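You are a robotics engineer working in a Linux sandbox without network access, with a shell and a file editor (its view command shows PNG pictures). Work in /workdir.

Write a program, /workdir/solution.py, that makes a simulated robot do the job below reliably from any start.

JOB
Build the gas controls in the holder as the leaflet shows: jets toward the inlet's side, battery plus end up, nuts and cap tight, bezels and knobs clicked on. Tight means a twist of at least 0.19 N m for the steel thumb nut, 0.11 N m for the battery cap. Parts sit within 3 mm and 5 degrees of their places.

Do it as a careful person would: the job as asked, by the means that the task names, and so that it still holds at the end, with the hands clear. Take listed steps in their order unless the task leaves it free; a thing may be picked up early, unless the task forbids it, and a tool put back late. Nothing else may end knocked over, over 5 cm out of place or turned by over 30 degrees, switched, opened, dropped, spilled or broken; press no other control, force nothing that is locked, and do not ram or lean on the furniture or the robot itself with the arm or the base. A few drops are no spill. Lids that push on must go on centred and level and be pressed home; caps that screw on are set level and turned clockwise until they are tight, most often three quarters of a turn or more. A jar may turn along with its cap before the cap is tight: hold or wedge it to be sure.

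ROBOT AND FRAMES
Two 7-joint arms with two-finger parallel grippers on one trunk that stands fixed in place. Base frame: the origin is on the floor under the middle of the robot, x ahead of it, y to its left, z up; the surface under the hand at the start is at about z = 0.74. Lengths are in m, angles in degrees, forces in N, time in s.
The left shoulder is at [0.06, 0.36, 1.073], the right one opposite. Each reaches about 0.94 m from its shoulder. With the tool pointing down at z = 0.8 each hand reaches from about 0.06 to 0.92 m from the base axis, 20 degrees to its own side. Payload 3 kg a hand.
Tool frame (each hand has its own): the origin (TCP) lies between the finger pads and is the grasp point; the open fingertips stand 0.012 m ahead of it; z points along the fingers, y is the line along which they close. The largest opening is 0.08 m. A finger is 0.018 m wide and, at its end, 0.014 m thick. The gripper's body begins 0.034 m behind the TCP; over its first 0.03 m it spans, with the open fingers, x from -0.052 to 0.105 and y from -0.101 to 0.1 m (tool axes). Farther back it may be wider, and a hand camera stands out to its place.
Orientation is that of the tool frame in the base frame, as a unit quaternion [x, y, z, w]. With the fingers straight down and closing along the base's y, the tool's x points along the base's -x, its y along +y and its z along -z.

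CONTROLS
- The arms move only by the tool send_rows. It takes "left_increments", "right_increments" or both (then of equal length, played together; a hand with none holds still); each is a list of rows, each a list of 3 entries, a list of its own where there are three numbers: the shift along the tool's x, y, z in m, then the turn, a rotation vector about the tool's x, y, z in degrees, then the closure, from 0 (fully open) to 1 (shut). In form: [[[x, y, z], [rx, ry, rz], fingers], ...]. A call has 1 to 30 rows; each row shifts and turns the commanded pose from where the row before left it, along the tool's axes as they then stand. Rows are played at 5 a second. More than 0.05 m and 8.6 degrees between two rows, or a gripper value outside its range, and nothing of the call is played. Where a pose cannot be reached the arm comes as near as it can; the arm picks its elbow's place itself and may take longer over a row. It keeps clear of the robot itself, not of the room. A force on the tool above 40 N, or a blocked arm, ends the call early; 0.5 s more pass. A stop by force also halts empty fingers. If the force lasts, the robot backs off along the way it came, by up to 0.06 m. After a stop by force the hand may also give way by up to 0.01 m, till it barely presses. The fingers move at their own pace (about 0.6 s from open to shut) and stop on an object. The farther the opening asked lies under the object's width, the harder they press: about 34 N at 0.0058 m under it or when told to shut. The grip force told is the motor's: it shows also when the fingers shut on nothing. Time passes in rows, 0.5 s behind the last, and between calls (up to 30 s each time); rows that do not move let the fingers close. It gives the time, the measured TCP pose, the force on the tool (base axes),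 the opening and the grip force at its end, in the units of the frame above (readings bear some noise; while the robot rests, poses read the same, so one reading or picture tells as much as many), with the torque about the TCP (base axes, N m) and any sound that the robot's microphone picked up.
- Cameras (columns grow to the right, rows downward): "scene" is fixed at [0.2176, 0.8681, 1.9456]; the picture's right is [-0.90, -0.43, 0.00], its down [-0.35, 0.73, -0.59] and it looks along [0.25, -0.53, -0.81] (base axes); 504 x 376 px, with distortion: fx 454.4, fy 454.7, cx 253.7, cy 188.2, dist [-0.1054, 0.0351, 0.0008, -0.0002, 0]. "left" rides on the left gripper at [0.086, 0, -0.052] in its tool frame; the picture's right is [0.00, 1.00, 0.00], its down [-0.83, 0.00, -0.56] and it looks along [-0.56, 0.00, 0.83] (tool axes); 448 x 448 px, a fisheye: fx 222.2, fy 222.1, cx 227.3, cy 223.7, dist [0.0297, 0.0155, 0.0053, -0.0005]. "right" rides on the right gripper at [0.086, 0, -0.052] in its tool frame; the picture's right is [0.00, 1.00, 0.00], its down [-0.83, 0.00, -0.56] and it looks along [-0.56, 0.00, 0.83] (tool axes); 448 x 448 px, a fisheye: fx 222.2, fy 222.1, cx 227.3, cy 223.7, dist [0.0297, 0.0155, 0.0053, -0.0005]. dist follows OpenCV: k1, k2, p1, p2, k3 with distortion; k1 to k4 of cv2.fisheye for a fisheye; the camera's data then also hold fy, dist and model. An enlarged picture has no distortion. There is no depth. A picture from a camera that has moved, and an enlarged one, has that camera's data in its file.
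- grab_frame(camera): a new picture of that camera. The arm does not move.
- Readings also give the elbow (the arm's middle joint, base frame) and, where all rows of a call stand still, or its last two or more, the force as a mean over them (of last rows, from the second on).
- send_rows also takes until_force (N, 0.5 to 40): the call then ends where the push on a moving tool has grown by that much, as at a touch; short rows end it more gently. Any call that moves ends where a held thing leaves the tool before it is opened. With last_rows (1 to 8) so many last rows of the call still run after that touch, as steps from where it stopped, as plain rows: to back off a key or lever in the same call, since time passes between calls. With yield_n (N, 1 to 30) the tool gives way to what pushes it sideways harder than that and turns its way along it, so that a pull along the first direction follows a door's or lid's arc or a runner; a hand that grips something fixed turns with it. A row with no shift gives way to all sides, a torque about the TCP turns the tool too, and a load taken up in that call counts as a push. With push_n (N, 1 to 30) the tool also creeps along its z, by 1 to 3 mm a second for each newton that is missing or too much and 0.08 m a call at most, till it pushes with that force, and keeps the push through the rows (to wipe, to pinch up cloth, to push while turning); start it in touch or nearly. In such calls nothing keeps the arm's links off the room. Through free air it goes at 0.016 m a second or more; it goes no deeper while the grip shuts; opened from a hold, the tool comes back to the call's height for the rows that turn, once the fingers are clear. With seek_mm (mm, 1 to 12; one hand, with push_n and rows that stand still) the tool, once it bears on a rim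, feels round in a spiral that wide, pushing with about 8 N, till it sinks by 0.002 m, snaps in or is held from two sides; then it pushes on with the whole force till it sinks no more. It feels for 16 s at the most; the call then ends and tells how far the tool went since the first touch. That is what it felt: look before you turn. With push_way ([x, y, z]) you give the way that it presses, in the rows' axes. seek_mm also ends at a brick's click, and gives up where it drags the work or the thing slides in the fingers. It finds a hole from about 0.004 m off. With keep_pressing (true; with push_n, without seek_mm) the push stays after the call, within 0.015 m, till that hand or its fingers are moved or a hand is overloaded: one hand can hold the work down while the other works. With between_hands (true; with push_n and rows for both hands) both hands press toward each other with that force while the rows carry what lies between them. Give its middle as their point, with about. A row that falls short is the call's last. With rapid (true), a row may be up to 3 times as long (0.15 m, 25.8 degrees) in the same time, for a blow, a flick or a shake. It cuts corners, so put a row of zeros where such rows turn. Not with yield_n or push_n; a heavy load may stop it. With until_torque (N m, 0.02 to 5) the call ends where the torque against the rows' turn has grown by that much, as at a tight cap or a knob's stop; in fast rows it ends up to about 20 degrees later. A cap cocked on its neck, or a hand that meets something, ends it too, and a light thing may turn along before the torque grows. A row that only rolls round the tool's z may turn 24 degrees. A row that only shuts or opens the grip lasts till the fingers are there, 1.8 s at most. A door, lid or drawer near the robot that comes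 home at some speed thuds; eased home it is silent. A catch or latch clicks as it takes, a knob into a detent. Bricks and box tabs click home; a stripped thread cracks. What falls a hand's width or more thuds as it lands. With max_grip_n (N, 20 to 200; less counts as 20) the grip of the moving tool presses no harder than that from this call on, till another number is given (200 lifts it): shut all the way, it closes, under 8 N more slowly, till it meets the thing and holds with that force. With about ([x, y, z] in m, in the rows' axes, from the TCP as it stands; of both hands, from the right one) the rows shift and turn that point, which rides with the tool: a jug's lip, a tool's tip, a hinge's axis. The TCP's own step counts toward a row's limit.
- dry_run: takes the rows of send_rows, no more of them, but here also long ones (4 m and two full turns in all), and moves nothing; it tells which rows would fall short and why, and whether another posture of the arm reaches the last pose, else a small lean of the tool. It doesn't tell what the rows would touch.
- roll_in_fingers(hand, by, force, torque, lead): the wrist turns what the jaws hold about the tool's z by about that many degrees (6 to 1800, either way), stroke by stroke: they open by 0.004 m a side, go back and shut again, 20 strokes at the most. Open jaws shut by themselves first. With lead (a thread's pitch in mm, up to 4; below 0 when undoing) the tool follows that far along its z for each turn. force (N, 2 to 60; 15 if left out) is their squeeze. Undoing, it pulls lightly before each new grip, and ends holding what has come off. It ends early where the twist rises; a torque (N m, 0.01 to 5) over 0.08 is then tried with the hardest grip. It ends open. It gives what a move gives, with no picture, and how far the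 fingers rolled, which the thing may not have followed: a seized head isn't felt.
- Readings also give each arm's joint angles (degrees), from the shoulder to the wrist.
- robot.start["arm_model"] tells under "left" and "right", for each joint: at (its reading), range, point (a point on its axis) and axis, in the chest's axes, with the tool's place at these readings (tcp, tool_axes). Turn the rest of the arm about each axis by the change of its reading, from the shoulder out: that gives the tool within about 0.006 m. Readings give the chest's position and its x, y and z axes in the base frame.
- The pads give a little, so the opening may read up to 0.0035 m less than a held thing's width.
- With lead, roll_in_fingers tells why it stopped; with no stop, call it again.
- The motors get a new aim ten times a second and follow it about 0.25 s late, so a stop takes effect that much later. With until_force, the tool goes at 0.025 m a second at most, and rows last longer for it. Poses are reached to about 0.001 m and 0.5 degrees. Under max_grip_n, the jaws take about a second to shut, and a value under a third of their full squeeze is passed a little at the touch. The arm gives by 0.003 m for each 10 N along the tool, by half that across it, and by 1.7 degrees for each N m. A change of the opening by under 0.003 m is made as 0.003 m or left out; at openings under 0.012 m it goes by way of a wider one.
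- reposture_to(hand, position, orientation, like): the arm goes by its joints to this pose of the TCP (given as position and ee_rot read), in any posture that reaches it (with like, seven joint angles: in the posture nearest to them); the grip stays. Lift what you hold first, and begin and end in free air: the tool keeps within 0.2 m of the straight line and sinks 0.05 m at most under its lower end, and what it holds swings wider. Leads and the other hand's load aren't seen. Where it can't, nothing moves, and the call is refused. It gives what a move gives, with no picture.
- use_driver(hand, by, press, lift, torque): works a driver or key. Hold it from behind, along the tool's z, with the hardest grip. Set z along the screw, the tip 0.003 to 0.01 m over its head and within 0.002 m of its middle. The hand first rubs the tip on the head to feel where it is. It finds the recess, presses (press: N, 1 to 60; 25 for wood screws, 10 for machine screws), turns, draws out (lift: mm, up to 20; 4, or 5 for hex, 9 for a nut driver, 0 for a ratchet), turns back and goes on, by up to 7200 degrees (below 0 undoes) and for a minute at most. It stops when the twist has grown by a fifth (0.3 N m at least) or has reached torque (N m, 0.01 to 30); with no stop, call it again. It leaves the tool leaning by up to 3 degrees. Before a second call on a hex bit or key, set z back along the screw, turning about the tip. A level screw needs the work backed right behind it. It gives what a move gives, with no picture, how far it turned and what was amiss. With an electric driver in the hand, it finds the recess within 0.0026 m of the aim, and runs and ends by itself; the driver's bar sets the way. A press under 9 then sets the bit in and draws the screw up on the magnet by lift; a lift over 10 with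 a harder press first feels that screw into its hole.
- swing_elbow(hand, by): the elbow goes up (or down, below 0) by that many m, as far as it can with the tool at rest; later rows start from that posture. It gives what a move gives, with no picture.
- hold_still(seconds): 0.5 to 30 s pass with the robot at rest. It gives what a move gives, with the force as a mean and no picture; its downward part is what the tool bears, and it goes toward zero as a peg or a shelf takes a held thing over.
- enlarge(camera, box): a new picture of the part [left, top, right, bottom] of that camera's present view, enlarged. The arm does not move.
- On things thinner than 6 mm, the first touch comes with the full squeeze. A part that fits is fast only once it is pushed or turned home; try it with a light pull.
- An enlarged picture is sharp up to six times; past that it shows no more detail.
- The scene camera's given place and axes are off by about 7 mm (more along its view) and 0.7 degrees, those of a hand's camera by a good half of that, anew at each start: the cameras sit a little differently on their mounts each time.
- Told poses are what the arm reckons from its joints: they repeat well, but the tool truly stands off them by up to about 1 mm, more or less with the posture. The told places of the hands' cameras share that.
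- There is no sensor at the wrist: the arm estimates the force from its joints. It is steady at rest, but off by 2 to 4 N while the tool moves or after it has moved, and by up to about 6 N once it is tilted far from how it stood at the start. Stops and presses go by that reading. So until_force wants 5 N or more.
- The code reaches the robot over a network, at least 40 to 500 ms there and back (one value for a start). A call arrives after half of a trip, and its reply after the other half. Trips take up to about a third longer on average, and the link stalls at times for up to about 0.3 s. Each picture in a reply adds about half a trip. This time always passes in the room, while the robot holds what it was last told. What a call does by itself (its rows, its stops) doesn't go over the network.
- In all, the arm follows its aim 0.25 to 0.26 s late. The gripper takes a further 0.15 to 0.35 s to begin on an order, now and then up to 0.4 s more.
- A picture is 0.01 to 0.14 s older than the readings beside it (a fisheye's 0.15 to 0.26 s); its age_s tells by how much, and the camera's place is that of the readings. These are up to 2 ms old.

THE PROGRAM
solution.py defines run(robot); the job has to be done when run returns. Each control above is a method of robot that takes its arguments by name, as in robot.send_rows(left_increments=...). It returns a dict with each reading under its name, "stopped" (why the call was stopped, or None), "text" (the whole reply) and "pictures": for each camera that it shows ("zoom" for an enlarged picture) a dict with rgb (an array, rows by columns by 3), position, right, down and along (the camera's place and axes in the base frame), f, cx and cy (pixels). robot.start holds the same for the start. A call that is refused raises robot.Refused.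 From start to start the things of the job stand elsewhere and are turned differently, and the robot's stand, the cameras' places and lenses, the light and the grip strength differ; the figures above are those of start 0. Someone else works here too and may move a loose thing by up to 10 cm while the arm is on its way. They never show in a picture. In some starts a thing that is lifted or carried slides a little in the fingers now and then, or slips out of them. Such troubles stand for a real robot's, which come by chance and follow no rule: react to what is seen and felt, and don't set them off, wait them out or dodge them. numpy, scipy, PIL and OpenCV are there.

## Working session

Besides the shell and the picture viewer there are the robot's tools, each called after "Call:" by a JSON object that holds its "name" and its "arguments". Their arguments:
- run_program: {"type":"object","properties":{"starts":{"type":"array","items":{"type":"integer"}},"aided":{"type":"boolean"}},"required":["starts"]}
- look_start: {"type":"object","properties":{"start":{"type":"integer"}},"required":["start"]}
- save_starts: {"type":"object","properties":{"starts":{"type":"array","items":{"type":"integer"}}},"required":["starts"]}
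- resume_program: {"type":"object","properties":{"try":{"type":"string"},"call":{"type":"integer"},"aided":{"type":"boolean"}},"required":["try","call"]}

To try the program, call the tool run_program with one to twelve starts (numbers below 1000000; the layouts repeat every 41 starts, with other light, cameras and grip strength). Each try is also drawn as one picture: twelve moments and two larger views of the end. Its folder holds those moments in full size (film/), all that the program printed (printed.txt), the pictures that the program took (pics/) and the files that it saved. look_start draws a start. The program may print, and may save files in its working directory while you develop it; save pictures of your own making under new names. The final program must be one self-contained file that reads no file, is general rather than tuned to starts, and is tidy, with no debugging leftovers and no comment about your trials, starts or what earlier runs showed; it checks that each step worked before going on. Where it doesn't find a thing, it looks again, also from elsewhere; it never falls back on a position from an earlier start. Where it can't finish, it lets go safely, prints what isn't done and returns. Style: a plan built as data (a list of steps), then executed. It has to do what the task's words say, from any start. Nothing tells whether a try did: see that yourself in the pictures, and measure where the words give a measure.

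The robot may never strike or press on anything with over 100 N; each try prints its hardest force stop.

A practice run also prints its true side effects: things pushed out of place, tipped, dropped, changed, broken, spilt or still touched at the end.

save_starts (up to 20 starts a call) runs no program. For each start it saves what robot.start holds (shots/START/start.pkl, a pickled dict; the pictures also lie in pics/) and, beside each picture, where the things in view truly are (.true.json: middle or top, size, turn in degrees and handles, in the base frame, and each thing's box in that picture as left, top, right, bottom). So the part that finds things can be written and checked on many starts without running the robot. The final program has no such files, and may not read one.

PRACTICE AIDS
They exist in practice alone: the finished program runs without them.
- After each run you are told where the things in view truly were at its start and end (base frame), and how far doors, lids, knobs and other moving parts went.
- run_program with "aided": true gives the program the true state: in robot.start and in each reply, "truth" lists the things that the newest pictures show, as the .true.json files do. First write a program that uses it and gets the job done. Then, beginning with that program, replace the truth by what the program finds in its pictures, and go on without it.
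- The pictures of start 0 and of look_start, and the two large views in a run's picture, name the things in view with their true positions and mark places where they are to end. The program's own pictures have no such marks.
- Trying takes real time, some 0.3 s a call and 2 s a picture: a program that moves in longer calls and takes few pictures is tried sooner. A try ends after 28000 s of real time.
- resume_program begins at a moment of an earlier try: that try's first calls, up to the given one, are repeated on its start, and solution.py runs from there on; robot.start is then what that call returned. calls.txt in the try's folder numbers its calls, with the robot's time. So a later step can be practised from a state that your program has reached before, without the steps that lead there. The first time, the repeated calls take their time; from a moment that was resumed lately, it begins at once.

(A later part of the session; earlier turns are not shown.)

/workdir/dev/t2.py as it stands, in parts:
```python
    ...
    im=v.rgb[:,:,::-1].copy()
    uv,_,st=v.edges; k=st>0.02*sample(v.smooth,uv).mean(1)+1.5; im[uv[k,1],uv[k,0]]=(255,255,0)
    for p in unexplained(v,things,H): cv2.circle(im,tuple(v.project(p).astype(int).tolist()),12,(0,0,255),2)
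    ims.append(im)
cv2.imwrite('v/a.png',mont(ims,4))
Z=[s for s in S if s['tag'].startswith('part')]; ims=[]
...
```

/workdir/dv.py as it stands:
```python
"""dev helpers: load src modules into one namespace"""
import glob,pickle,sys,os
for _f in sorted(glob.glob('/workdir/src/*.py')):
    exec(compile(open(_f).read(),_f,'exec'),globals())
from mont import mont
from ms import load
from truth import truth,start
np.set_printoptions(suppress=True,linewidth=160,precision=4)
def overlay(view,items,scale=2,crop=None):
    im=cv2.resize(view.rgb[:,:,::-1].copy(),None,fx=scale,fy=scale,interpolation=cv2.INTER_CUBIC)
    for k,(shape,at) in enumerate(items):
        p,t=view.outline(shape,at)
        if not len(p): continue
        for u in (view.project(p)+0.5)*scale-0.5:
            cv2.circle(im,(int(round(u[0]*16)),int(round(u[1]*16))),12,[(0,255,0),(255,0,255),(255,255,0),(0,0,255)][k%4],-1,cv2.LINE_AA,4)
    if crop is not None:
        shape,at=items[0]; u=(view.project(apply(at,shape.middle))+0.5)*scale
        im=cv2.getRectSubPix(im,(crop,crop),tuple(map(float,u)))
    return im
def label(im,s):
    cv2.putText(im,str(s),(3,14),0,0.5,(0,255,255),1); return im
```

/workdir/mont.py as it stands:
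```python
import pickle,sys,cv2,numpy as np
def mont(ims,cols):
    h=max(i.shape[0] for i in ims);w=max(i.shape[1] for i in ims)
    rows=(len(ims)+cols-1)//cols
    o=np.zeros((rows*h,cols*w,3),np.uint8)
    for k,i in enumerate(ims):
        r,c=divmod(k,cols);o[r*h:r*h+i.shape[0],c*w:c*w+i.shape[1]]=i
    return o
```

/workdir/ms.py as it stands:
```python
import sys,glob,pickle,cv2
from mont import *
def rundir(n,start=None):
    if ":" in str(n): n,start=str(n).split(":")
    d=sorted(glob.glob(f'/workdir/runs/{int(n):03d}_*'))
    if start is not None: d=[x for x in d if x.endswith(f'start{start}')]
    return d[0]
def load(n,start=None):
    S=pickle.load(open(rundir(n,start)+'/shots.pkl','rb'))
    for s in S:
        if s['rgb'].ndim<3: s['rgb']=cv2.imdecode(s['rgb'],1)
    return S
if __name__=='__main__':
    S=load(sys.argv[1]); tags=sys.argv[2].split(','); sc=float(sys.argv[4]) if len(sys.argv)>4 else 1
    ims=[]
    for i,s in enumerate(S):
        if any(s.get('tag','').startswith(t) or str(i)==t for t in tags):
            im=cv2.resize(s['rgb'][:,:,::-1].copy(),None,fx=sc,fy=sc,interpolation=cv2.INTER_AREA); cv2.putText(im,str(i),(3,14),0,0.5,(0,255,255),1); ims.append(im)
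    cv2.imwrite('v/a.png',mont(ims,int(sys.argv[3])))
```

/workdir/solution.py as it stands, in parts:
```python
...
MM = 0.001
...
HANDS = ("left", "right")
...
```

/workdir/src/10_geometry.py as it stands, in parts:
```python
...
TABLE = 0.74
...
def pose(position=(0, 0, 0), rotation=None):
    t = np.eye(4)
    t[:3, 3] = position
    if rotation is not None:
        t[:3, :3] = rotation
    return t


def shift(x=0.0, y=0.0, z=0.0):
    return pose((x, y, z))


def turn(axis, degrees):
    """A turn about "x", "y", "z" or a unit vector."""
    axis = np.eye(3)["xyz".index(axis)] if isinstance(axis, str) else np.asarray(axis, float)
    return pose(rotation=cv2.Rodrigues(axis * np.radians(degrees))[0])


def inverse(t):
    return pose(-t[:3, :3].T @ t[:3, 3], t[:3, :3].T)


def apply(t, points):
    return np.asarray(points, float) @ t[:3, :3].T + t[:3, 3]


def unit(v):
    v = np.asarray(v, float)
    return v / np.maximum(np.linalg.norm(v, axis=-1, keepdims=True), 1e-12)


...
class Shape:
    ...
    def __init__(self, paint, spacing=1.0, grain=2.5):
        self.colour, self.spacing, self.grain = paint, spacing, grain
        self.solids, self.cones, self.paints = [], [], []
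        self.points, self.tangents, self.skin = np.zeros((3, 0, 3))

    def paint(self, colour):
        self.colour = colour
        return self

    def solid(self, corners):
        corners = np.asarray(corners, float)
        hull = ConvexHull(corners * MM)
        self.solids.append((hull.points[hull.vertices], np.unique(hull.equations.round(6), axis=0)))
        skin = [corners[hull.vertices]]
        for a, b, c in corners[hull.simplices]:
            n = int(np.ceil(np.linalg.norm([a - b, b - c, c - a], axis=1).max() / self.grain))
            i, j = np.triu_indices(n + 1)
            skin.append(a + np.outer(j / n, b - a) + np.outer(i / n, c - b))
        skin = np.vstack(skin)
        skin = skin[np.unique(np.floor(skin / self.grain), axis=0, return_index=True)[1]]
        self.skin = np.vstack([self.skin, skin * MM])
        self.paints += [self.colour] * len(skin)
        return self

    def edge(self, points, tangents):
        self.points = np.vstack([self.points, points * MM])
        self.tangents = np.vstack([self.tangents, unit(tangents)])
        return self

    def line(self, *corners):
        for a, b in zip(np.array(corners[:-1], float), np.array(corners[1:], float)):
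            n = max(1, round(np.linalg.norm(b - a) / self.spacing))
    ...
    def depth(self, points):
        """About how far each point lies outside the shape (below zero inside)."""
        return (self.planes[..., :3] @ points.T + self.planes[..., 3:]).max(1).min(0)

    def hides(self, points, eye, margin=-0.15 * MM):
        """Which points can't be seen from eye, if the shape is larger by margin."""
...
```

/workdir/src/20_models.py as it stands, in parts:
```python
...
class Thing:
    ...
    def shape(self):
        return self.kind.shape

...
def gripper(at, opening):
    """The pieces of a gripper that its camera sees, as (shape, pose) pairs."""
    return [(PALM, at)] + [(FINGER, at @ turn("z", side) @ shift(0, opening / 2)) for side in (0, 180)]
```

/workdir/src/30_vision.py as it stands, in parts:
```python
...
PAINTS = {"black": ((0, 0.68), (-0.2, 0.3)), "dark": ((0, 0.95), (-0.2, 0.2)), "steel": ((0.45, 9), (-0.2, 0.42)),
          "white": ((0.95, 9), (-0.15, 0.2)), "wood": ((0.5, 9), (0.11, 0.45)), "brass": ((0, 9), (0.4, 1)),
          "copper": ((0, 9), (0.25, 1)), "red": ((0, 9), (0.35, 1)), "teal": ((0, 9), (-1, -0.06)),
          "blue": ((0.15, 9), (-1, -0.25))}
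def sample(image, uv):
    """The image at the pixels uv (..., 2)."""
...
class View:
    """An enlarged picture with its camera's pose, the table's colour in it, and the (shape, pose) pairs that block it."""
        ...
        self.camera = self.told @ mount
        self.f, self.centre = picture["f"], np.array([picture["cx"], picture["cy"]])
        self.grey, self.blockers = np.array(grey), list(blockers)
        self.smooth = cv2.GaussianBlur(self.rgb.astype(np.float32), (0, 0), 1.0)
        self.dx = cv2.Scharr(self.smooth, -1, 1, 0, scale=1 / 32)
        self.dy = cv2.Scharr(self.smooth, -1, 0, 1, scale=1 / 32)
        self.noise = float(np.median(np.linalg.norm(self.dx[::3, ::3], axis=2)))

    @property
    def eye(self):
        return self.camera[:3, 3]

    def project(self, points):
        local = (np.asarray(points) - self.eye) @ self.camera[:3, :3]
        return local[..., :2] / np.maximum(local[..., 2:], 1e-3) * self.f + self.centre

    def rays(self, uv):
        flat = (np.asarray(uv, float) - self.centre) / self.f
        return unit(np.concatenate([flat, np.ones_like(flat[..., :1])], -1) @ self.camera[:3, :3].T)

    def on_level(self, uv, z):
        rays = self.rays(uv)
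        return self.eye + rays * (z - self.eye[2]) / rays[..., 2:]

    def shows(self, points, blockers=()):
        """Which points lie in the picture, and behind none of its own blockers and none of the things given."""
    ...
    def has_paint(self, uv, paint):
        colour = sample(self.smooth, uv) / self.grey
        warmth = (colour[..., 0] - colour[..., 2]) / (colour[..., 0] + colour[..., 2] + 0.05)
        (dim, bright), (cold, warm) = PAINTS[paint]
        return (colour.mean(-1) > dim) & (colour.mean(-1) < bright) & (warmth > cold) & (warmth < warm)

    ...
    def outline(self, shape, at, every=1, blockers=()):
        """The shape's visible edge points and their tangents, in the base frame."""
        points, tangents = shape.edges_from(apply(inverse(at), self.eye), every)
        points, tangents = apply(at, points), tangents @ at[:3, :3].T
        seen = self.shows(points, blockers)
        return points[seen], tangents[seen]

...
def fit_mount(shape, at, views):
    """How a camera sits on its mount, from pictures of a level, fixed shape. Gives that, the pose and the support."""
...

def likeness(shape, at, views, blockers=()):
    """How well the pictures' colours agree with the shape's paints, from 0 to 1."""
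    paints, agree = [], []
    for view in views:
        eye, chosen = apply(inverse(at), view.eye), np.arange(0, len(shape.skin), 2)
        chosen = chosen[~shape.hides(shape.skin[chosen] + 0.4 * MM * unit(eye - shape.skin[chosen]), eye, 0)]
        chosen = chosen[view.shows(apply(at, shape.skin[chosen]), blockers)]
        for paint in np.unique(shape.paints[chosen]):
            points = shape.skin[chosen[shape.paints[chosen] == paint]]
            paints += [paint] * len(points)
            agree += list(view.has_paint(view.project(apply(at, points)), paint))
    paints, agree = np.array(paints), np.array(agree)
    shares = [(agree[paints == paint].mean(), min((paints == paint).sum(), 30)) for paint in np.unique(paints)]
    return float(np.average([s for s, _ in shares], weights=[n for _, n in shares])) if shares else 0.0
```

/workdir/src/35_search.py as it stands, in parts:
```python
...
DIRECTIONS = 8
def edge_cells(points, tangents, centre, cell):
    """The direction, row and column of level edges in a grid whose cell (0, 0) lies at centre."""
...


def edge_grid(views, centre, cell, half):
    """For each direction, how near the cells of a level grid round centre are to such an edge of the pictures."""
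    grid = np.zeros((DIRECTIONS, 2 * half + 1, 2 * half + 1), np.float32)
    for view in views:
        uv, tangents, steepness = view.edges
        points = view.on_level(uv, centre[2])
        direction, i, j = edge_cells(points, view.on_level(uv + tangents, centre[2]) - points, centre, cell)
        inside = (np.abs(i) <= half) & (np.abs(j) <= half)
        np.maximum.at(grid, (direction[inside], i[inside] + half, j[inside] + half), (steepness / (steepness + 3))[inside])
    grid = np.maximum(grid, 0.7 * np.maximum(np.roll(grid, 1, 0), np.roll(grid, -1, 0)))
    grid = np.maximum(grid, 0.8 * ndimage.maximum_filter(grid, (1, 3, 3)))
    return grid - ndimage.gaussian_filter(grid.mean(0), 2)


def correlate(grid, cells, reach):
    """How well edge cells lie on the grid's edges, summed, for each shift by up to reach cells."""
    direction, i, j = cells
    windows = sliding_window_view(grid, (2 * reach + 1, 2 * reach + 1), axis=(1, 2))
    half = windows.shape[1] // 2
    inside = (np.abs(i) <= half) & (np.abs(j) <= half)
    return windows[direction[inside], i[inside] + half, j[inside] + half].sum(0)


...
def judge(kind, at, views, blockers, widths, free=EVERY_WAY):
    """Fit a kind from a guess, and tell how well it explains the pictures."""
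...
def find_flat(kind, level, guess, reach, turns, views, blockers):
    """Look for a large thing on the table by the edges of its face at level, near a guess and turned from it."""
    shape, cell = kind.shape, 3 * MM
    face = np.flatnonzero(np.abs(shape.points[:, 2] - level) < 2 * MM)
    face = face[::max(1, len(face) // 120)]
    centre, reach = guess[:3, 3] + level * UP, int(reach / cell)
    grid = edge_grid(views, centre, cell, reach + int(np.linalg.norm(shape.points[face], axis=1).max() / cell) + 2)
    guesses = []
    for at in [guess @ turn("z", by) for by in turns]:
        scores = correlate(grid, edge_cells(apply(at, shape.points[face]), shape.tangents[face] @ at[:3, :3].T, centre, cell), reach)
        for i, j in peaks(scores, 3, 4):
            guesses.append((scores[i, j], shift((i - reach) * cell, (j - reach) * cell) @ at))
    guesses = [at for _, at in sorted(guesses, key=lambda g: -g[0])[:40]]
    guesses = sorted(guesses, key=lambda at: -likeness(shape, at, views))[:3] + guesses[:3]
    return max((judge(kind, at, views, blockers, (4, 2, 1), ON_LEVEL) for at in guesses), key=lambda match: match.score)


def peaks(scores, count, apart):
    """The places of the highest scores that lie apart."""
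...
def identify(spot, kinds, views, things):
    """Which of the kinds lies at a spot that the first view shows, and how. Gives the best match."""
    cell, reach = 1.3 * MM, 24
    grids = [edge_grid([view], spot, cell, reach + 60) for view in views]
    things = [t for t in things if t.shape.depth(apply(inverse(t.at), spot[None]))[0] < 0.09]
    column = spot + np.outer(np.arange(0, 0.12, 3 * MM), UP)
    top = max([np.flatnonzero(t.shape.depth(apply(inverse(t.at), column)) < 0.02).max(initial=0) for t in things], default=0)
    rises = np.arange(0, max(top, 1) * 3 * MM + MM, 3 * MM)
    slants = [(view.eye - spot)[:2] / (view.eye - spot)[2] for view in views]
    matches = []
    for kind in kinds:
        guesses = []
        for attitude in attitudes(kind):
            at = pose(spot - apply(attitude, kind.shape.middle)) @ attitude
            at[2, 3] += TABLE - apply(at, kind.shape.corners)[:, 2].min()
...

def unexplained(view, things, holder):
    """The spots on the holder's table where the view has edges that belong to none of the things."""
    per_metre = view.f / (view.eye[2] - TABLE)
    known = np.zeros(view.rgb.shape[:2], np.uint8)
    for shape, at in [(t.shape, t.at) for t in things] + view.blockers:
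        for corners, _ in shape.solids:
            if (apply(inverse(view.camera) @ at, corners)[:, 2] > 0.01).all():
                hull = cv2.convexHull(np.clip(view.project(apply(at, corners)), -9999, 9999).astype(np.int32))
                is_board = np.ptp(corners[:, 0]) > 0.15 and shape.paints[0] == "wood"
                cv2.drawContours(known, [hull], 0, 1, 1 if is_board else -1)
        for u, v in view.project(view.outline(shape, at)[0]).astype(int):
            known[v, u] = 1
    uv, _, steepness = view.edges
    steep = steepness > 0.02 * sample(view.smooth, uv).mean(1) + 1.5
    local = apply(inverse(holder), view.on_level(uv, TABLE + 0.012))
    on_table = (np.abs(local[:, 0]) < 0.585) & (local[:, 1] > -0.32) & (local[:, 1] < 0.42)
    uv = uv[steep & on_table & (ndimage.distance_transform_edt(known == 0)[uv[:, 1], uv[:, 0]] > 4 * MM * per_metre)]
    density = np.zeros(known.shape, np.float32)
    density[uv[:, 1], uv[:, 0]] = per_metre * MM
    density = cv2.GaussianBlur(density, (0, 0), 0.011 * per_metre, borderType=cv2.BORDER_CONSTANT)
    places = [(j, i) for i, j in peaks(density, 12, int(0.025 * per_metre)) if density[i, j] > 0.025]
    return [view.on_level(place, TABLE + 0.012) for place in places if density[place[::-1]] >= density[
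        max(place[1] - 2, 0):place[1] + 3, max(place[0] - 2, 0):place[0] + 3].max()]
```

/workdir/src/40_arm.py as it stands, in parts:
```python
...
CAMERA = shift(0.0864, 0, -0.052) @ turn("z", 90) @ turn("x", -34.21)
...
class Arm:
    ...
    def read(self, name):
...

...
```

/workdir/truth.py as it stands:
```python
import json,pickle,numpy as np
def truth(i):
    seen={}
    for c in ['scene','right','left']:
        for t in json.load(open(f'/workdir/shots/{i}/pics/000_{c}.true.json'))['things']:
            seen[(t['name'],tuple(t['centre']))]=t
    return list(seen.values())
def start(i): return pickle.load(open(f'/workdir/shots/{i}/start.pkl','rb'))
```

```bash
cd /workdir && cat > dev/t3.py <<'EOF'
import time
from dv import *
for run in ('7:0','7:5'):
    S=load(run); n=int(run.split(':')[1])
    H={0:pose((0.6391,0.088,0.74)),5:pose((0.639,-0.013,0.74))}[n]@turn('z',-90)
    M={};G={}
    for h in HANDS:
        M[h],at,s=fit_mount(HOLDER.shape,H,[View(s) for s in S if s['hand']==h and s['tag']=='seat'])
        G[h]=np.median(np.vstack([s['rgb'].reshape(-1,3) for s in S if s['hand']==h and s['tag'].startswith('tile')]),0)
    H=at
    def mk(s):
        v=View(s,M[s['hand']],G[s['hand']]); v.blockers=gripper(v.told@inverse(CAMERA),0.08); return v
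    Z=[s for s in S if s['tag'].startswith('part')]
    V=[mk(s) for s in S if s['tag'].startswith('tile') and s['tag'].endswith('0')]
    if n==0:
        for g in (shift(0.323,0.068)@turn('z',6),shift(0.301,0.067)@turn('z',5.6)):
            m=judge(PLAIN_BOARD,H@g,V,[Thing(HOLDER,H)],(4,2,1),ON_LEVEL); print((inverse(H)@m.thing.at)[:3,3],m.support,m.likeness,m.length,m.score)
    for s in Z:
      if s['tag'].endswith('0'):
        pair=[mk(z) for z in Z if z['P']==s['P'] and z['hand']==s['hand']][:2]
        P=np.array(s['P']); spot=pair[0].on_level(pair[0].project(P),0.752)
        kind=[k for k in SMALL_PARTS if k.name in s['tag']]
        m=identify(spot,kind,pair,[Thing(HOLDER,H)]); shape,at=m.thing.shape,m.thing.at
        out={}
        for view in pair:
            eye, chosen = apply(inverse(at), view.eye), np.arange(0, len(shape.skin))
            chosen = chosen[~shape.hides(shape.skin[chosen] + 0.4 * MM * unit(eye - shape.skin[chosen]), eye, 0)]
            for paint in np.unique(shape.paints[chosen]):
                c=sample(view.smooth,view.project(apply(at,shape.skin[chosen[shape.paints[chosen]==paint]])))/view.grey
                out.setdefault(paint,[]).append(np.c_[c.mean(1),(c[:,0]-c[:,2])/(c[:,0]+c[:,2]+.05)])
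        print(kind[0].name,' | '.join(f"{p} n{len(np.vstack(x))} b{np.percentile(np.vstack(x)[:,0],[15,50,85]).round(2)} w{np.percentile(np.vstack(x)[:,1],[15,50,85]).round(2)}" for p,x in out.items()))
EOF
./py dev/t3.py
```

```text
[0.3226 0.069  0.    ] 0.7544149388352327 0.28205128205128205 1326 0.9436237934431971
[0.301  0.0669 0.    ] 0.441757187009013 0.8888888888888888 1323 1.296035305397317
valve brass n921 b[0.58 0.71 0.84] w[0.14 0.31 0.48] | steel n176 b[0.76 0.98 1.2 ] w[0.1  0.19 0.4 ]
valve brass n814 b[0.58 0.65 0.82] w[0.21 0.36 0.46] | steel n178 b[0.8  1.03 1.19] w[0.09 0.21 0.38]
spacer white n388 b[1.13 1.34 1.51] w[0.02 0.06 0.12]
nut steel n363 b[0.83 1.09 1.26] w[-0.01  0.07  0.11]
valve brass n919 b[0.5  0.64 0.82] w[0.11 0.4  0.52] | steel n182 b[0.73 0.93 1.21] w[0.09 0.24 0.42]
spacer white n373 b[0.93 1.2  1.5 ] w[0.01 0.02 0.05]
nut steel n320 b[0.8  1.12 1.24] w[0.   0.07 0.11]
battery copper n135 b[0.5  0.79 1.17] w[-0.01  0.05  0.15] | steel n33 b[1.12 1.19 1.3 ] w[0.03 0.07 0.1 ] | teal n227 b[0.43 0.58 0.76] w[-0.31 -0.16 -0.02]
bezel black n899 b[0.28 0.36 0.56] w[-0.02  0.02  0.13]
bezel black n889 b[0.31 0.38 0.59] w[0.05 0.08 0.18]
bezel black n899 b[0.28 0.39 0.55] w[-0.03  0.    0.09]
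knob steel n594 b[0.35 0.8  1.09] w[0.03 0.12 0.19]
knob black n352 b[0.38 0.43 0.75] w[-0.    0.05  0.06] | steel n718 b[0.83 0.99 1.12] w[-0.02 -0.    0.03]
knob black n360 b[0.33 0.38 0.8 ] w[0.01 0.07 0.09] | steel n716 b[0.72 1.07 1.41] w[0.   0.04 0.11]
valve brass n1051 b[0.49 0.65 0.73] w[0.22 0.42 0.52] | steel n152 b[0.69 0.87 1.32] w[-0.02  0.06  0.17]
valve brass n906 b[0.49 0.66 0.87] w[0.06 0.24 0.47] | steel n176 b[0.57 0.91 1.13] w[0.1  0.2  0.42]
spacer white n400 b[0.8  1.17 1.49] w[-0.    0.01  0.03]
nut steel n377 b[0.56 0.75 0.99] w[0.02 0.06 0.1 ]
spacer white n372 b[0.98 1.38 1.58] w[-0.    0.01  0.04]
valve brass n759 b[0.56 0.68 0.83] w[0.12 0.34 0.49] | steel n175 b[0.68 0.88 1.1 ] w[0.06 0.18 0.41]
nut steel n371 b[0.75 0.95 1.11] w[-0.    0.06  0.1 ]
bezel black n838 b[0.27 0.37 0.49] w[-0.    0.04  0.11]
bezel black n877 b[0.27 0.35 0.57] w[-0.01  0.05  0.08]
bezel black n900 b[0.25 0.45 0.62] w[-0.02  0.02  0.16]
knob black n348 b[0.35 0.38 0.74] w[0.01 0.06 0.09] | steel n686 b[0.81 1.05 1.17] w[-0.03 -0.01  0.03]
battery copper n134 b[0.48 0.65 1.02] w[0.03 0.08 0.26] | steel n34 b[0.98 1.11 1.24] w[0.03 0.08 0.09] | teal n238 b[0.43 0.59 0.69] w[-0.33 -0.21 -0.08]
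knob black n335 b[0.28 0.31 0.61] w[0.02 0.1  0.13] | steel n685 b[0.77 1.17 2.02] w[-0.05  0.02  0.12]
knob black n352 b[0.36 0.39 0.82] w[0.03 0.07 0.15] | steel n711 b[0.9  1.14 1.28] w[0.11 0.16 0.21]
```

```bash
cd /workdir && ./py -c "
from dv import *
s=PLAIN_BOARD.shape
print(len(s.skin),np.unique(s.skin[:,2].round(3),return_counts=True))
"
```

```text
720 (array([0.   , 0.012, 0.013, 0.014]), array([360,   2,   6, 352]))
```

```bash
cd /workdir && python3 - <<'EOF'
s=open('src/10_geometry.py').read()
old=s[s.index('        self.solids, self.cones, self.paints'):s.index('    def edge(self')]
new='''        self.solids, self.cones, self.paints = [], [], []
        self.points, self.tangents, self.skin, self.dabs, self.facing = np.zeros((5, 0, 3))

    def paint(self, colour):
        self.colour = colour
        return self

    def solid(self, corners):
        """Add a convex solid, with points all over its skin, and dabs of its paint well inside its faces."""
        hull = ConvexHull(np.asarray(corners, float) * MM)
        corners, faces, grain = hull.points[hull.vertices], hull.points[hull.simplices], self.grain * MM
        self.solids.append((corners, np.unique(hull.equations.round(6), axis=0)))
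        skin = [corners]
        for a, b, c in faces:
            n = int(np.ceil(np.linalg.norm([a - b, b - c, c - a], axis=1).max() / grain))
            i, j = np.triu_indices(n + 1)
            skin.append(a + np.outer(j / n, b - a) + np.outer(i / n, c - b))
        skin = np.vstack(skin)
        self.skin = np.vstack([self.skin, skin[np.unique(np.floor(skin / grain), axis=0, return_index=True)[1]]])
        areas = np.cumsum(np.linalg.norm(np.cross(faces[:, 1] - faces[:, 0], faces[:, 2] - faces[:, 0]), axis=1))
        count = int(np.clip(hull.area / grain ** 2 / 2, 8, 150))
        chosen = np.searchsorted(areas, (np.arange(count) + 0.5) / count * areas[-1])
        shares = np.random.default_rng(0).dirichlet((3, 3, 3), count)
        self.dabs = np.vstack([self.dabs, (shares[..., None] * faces[chosen]).sum(1)])
        self.facing = np.vstack([self.facing, hull.equations[chosen, :3]])
        self.paints += [self.colour] * count
        return self

'''
open('src/10_geometry.py','w').write(s.replace(old,new))
s=open('src/30_vision.py').read()
old=s[s.index('def likeness('):]
new='''def likeness(shape, at, views, blockers=()):
    """How well the pictures' colours agree with the shape's paints, from 0 to 1."""
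    agree = {}
    for view in views:
        eye = apply(inverse(at), view.eye)
        seen = ((unit(eye - shape.dabs) * shape.facing).sum(1) > 0.3) & ~shape.hides(shape.dabs, eye)
        seen[seen] = view.shows(apply(at, shape.dabs[seen]), blockers)
        for paint in np.unique(shape.paints[seen]):
            uv = view.project(apply(at, shape.dabs[seen & (shape.paints == paint)]))
            agree.setdefault(paint, []).extend(view.has_paint(uv, paint))
    weights = [min(len(dabs), 25) for dabs in agree.values()]
    return float(np.average([np.mean(dabs) for dabs in agree.values()], weights=weights)) if agree else 0.0
'''
s=s.replace(old,new).replace('"brass": ((0, 9), (0.4, 1))','"brass": ((0, 9), (0.27, 1))').replace('"copper": ((0, 9), (0.25, 1))','"copper": ((0, 9), (0.12, 1))').replace('"white": ((0.95, 9)','"white": ((0.85, 9)')
open('src/30_vision.py','w').write(s)

s=open('src/35_search.py').read()
old=s[s.index('def edge_grid('):s.index('def correlate(')]
new='''def fresh_edges(view, things):
    """The view's edges that belong to none of the things."""
    known = np.zeros(view.rgb.shape[:2], np.uint8)
    for shape, at in [(thing.shape, thing.at) for thing in things] + view.blockers:
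        for corners, _ in shape.solids:
            if (apply(inverse(view.camera) @ at, corners)[:, 2] > 0.005).all():
                hull = cv2.convexHull(np.clip(view.project(apply(at, corners)), -9999, 9999).astype(np.int32))
                is_board = shape.paints[0] == "wood" and np.ptp(corners[:, 0]) > 0.15
                cv2.drawContours(known, [hull], 0, 1, 1 if is_board else -1)
        u, v = view.project(view.outline(shape, at)[0]).astype(int).T
        known[v, u] = 1
    uv, tangents, steepness = view.edges
    away = cv2.distanceTransform(1 - known, cv2.DIST_L2, 3)[uv[:, 1], uv[:, 0]] > 2 + 1.5 * MM * view.scale
    return uv[away], tangents[away], steepness[away]


def edge_grid(views, things, centre, cell, half):
    """For each direction, how near the cells of a level grid round centre are to such a fresh edge."""
    grid = np.zeros((DIRECTIONS, 2 * half + 1, 2 * half + 1), np.float32)
    for view in views:
        uv, tangents, steepness = fresh_edges(view, things)
        points = view.on_level(uv, centre[2])
        direction, i, j = edge_cells(points, view.on_level(uv + tangents, centre[2]) - points, centre, cell)
        inside = (np.abs(i) <= half) & (np.abs(j) <= half)
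        np.maximum.at(grid, (direction[inside], i[inside] + half, j[inside] + half), (steepness / (steepness + 3))[inside])
    grid = np.maximum(grid, 0.7 * np.maximum(np.roll(grid, 1, 0), np.roll(grid, -1, 0)))
    grid = np.maximum(grid, 0.8 * ndimage.maximum_filter(grid, (1, 3, 3)))
    return grid - ndimage.gaussian_filter(grid.mean(0), 2)


'''
s=s.replace(old,new).replace('edge_grid(views, centre, cell, reach +','edge_grid(views, blockers, centre, cell, reach +')
s=s.replace('''    grids = [edge_grid([view], spot, cell, reach + 60) for view in views]
    things = [t for t in things if t.shape.depth(apply(inverse(t.at), spot[None]))[0] < 0.09]
''','''    things = [t for t in things if t.shape.depth(apply(inverse(t.at), spot[None]))[0] < 0.09]
    grids = [edge_grid([view], things, spot, cell, reach + 60) for view in views]
''')
old=s[s.index('def unexplained('):]
new='''def unexplained(view, things, holder):
    """The spots on the holder's table where the view has edges that belong to none of the things."""
    uv, _, steepness = fresh_edges(view, things)
    steep = steepness > 0.02 * sample(view.smooth, uv).mean(1) + 1.5
    x, y, _ = apply(inverse(holder), view.on_level(uv, TABLE + 0.012)).T
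    u, v = uv[steep & (np.abs(x) < 0.585) & (y > -0.32) & (y < 0.42)].T
    density = np.zeros(view.rgb.shape[:2], np.float32)
    density[v, u] = view.scale * MM
    density = cv2.GaussianBlur(density, (0, 0), 0.011 * view.scale, borderType=cv2.BORDER_CONSTANT)
    density[density < ndimage.maximum_filter(density, 5)] = 0
    places = [(u, v) for v, u in peaks(density, 12, int(0.02 * view.scale)) if density[v, u] > 0.02]
    return [view.on_level(place, TABLE + 0.012) for place in places]
'''
s=s.replace(old,new)
open('src/35_search.py','w').write(s)
s=open('src/30_vision.py').read()
s=s.replace('''    def project(self, points):''','''    @property
    def scale(self):
        """About how many pixels a metre on the table takes."""
        return self.f / (self.eye[2] - TABLE)

    def project(self, points):''')
open('src/30_vision.py','w').write(s)
EOF
./py dev/t2.py 7:0 > v/o0.txt & ./py dev/t2.py 7:5 | tail -n +5; wait; tail -n +5 v/o0.txt
```

```text
board with pegs [-0.3337  0.0648  0.    ] -89.9 sup 0.82 like 0.99 t 0.9
plain board [0.3362 0.0457 0.    ] -82.7 sup 0.63 like 0.98 t 0.5
leaflet [-0.0357  0.2753  0.    ] -91.5 sup 0.86 like 1.00 t 0.4
strip [0.0009 0.1863 0.    ] -90.2 sup 0.55 like 0.93 t 2.1
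manifold [-0.0094  0.1012  0.    ] -90.5 sup 0.51 like 0.97 t 3.0
part gas valve 0 -> valve [ 0.6 -0.7  0.6] tilt 90 yaw 41 sup 0.55 like 0.99 score 2.19 t 2.3
part gas valve 0 -> valve [ 0.4 -0.6 -0.8] tilt 0 yaw 111 sup 0.60 like 0.96 score 2.26 t 2.8
part white spacer 0 -> spacer [-0.1  0.   1.5] tilt 1 yaw 6 sup 0.71 like 0.88 score 1.94 t 2.7
part steel thumb nut 0 -> nut [ 1.3 -0.8  0.9] tilt 88 yaw -71 sup 0.55 like 0.95 score 1.50 t 3.7
part white spacer 0 -> spacer [0.6 0.2 1.3] tilt 1 yaw -1 sup 0.81 like 0.95 score 2.48 t 2.0
part gas valve 0 -> valve [ 0.4 -0.3 -1.3] tilt 0 yaw -3 sup 0.64 like 0.98 score 2.42 t 1.9
part steel thumb nut 0 -> nut [ 0.7 -0.2  0.6] tilt 3 yaw 42 sup 0.61 like 0.96 score 1.53 t 2.0
part black bezel 0 -> bezel [0.6 0.2 1.7] tilt 17 yaw -124 sup 0.48 like 0.99 score 1.33 t 2.2
part black bezel 0 -> bezel [-1.1  0.9  3.8] tilt 0 yaw -1 sup 0.48 like 1.00 score 1.37 t 3.0
part black bezel 0 -> bezel [ 1.4  0.7 -0.6] tilt 21 yaw -6 sup 0.57 like 0.99 score 1.77 t 3.7
part small silver knob 0 -> knob [1.3 0.3 0.6] tilt 2 yaw 25 sup 0.56 like 0.97 score 1.76 t 4.2
part teal battery 0 -> battery [0.7 0.7 0.7] tilt 0 yaw 0 sup 0.62 like 0.71 score 1.24 t 3.7
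part small silver knob 0 -> knob [0.4 0.6 0.3] tilt 35 yaw -157 sup 0.64 like 0.97 score 2.21 t 4.1
part small silver knob 0 -> knob [0.7 0.7 0.4] tilt 1 yaw -95 sup 0.67 like 0.97 score 2.33 t 4.3
board with pegs [-0.3364  0.0647  0.    ] -89.8 sup 0.77 like 0.99 t 1.0
plain board [0.3226 0.069  0.    ] -84.2 sup 0.75 like 0.85 t 0.6
leaflet [-0.0053  0.2784  0.    ] -90.1 sup 0.83 like 1.00 t 0.5
strip [-0.0381  0.2117  0.    ] -91.5 sup 0.56 like 0.96 t 2.3
manifold [-0.0144  0.0987  0.    ] -91.2 sup 0.57 like 0.97 t 2.9
part gas valve 0 -> valve [ 0.2  0.2 -1.4] tilt 0 yaw -75 sup 0.47 like 0.96 score 1.54 t 3.7
part gas valve 0 -> valve [ 0.4 -0.4 -1.6] tilt 0 yaw -159 sup 0.61 like 0.96 score 2.29 t 3.8
part white spacer 0 -> spacer [ 0.3 -0.4 -1.1] tilt 0 yaw 1 sup 0.64 like 0.95 score 1.80 t 4.0
part steel thumb nut 0 -> nut [0.2 0.1 0.6] tilt 3 yaw 109 sup 0.61 like 0.99 score 1.62 t 3.5
part gas valve 0 -> valve [ 0.3 -0.3 -0.9] tilt 1 yaw -26 sup 0.49 like 0.94 score 1.66 t 3.4
part white spacer 0 -> spacer [-0.2  0.5  1.3] tilt 1 yaw 2 sup 0.65 like 0.89 score 1.62 t 3.6
part steel thumb nut 0 -> nut [-0.1  0.4  1.2] tilt 1 yaw 176 sup 0.55 like 0.98 score 1.33 t 3.9
part teal battery 0 -> battery [ 0.6 -0.   0.9] tilt 1 yaw -0 sup 0.71 like 0.69 score 1.47 t 3.6
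part black bezel 0 -> bezel [ 0.1 -0.3  0.8] tilt 22 yaw -3 sup 0.58 like 0.99 score 1.82 t 3.9
part black bezel 0 -> bezel [ 0.7 -0.6  0.7] tilt 1 yaw -1 sup 0.59 like 0.99 score 1.87 t 4.1
part black bezel 0 -> bezel [ 0.7 -0.2  1.1] tilt 15 yaw -71 sup 0.59 like 1.00 score 1.89 t 4.0
part small silver knob 0 -> knob [-0.4 -0.1  2.3] tilt 1 yaw -171 sup 0.68 like 0.98 score 2.37 t 3.8
part small silver knob 0 -> knob [ 1.  -0.3  1.6] tilt 4 yaw -76 sup 0.60 like 0.96 score 1.98 t 3.7
part small silver knob 0 -> knob [ 0.5 -1.1  2.4] tilt 22 yaw 169 sup 0.64 like 0.95 score 2.10 t 3.8
```

View /workdir/v/a.png

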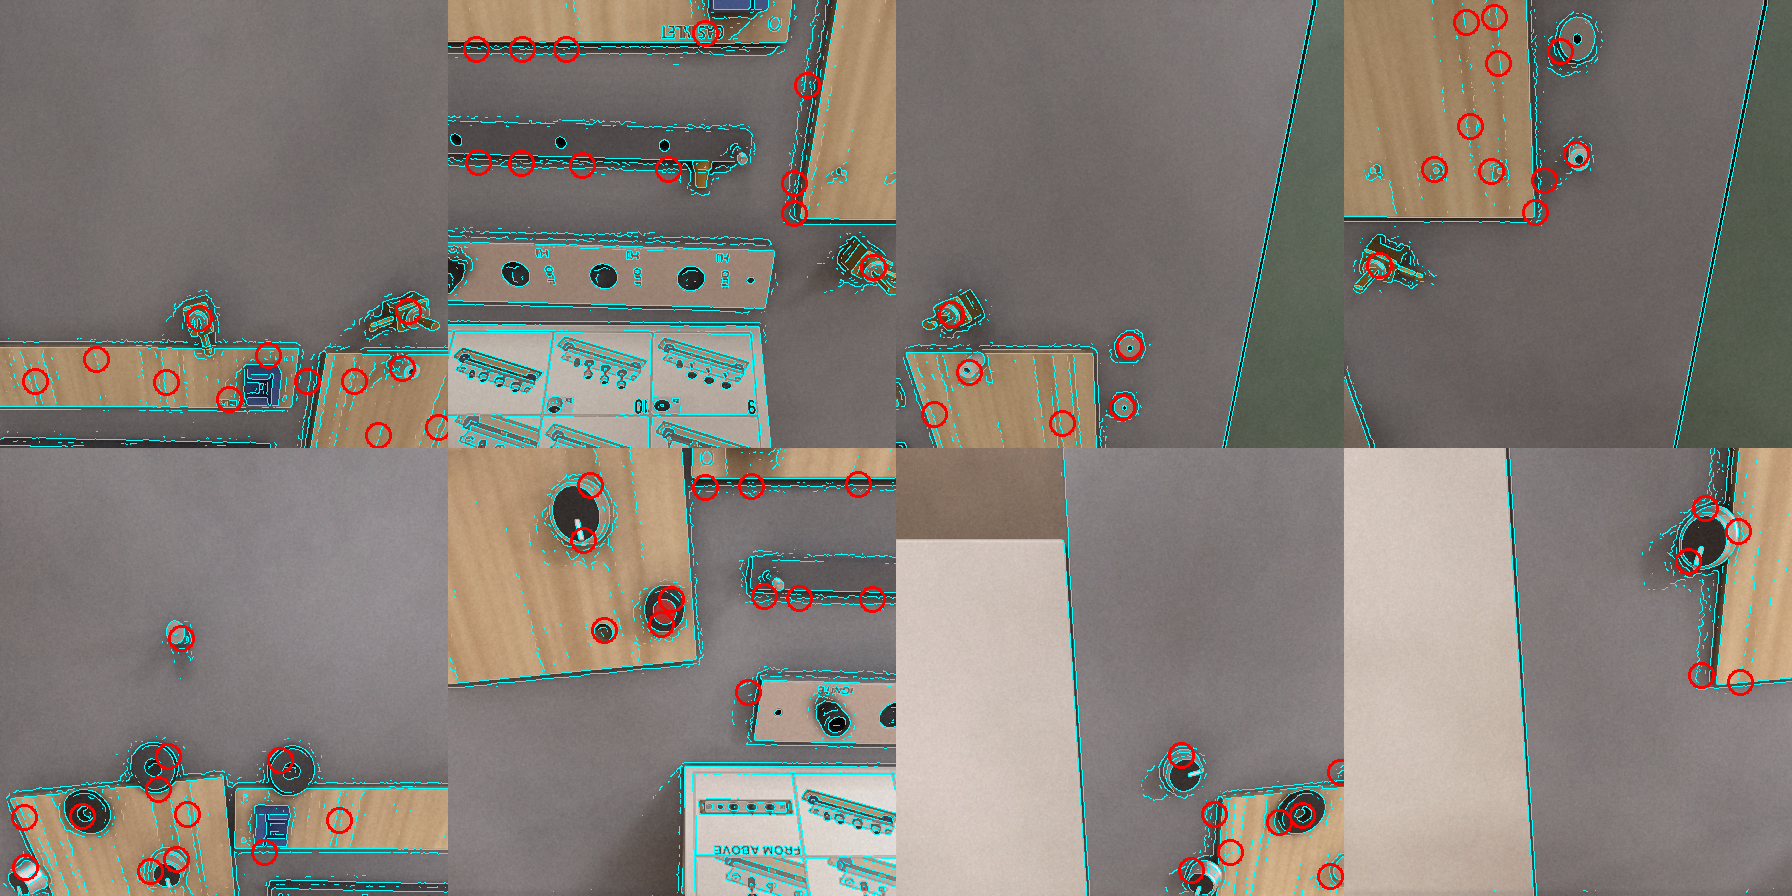

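```bash
cd /workdir && python3 - <<'EOF'
s=open('src/35_search.py').read()
old=s[s.index('def unexplained('):]
new='''def unexplained(view, things, holder, least=0.006):
    """The spots on the holder's table where the view has fresh edges that run in all directions."""
    uv, tangents, steepness = fresh_edges(view, things)
    contrast = (steepness / (sample(view.smooth, uv).mean(1) + 30)) ** 2
    x, y, _ = apply(inverse(holder), view.on_level(uv, TABLE + 0.012)).T
    weights = contrast / (contrast + 0.04 ** 2) * ((np.abs(x) < 0.585) & (y > -0.32) & (y < 0.42)) * view.scale * MM
    spread = np.zeros(view.rgb.shape, np.float32)
    spread[uv[:, 1], uv[:, 0]] = weights[:, None] * tangents[:, (0, 0, 1)] * tangents[:, (0, 1, 1)]
    xx, xy, yy = cv2.split(cv2.GaussianBlur(spread, (0, 0), 0.015 * view.scale, borderType=cv2.BORDER_CONSTANT))
    density = (xx + yy) / 2 - np.hypot((xx - yy) / 2, xy)
    density[density < ndimage.maximum_filter(density, 5)] = 0
    places = [(u, v) for v, u in peaks(density, 12, int(0.02 * view.scale)) if density[v, u] > least]
    unexplained.values = [density[v, u] for u, v in places]
    return [view.on_level(place, TABLE + 0.012) for place in places]
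'''
open('src/35_search.py','w').write(s.replace(old,new))
s=open('dev/t2.py').read()
s=s[:s.index('Z=[s for')].replace("uv,_,st=v.edges; k=st>0.02*sample(v.smooth,uv).mean(1)+1.5; im[uv[k,1],uv[k,0]]=(255,255,0)","pass")
s=s.replace("for p in unexplained(v,things,H): cv2.circle(im,tuple(v.project(p).astype(int).tolist()),12,(0,0,255),2)","""for p,val in zip(unexplained(v,things,H,0.003),unexplained.values):
        u=tuple(v.project(p).astype(int).tolist()); cv2.circle(im,u,4,(0,0,255),2); cv2.putText(im,'%.0f'%(val*1000),(u[0]+14,u[1]),0,0.6,(0,255,0),2)""").replace("'v/a.png',mont(ims,4)","f'v/a{n}.png',cv2.resize(mont(ims,4),None,fx=.8,fy=.8,interpolation=cv2.INTER_AREA)")
open('dev/t4.py','w').write(s)
EOF
./py dev/t4.py 7:0 > v/o0.txt & ./py dev/t4.py 7:5 >/dev/null; wait; ./py -c "
import cv2,numpy as np
cv2.imwrite('v/a.png',np.vstack([cv2.imread('v/a0.png'),cv2.imread('v/a5.png')]))"
```

```text
(no output)
```

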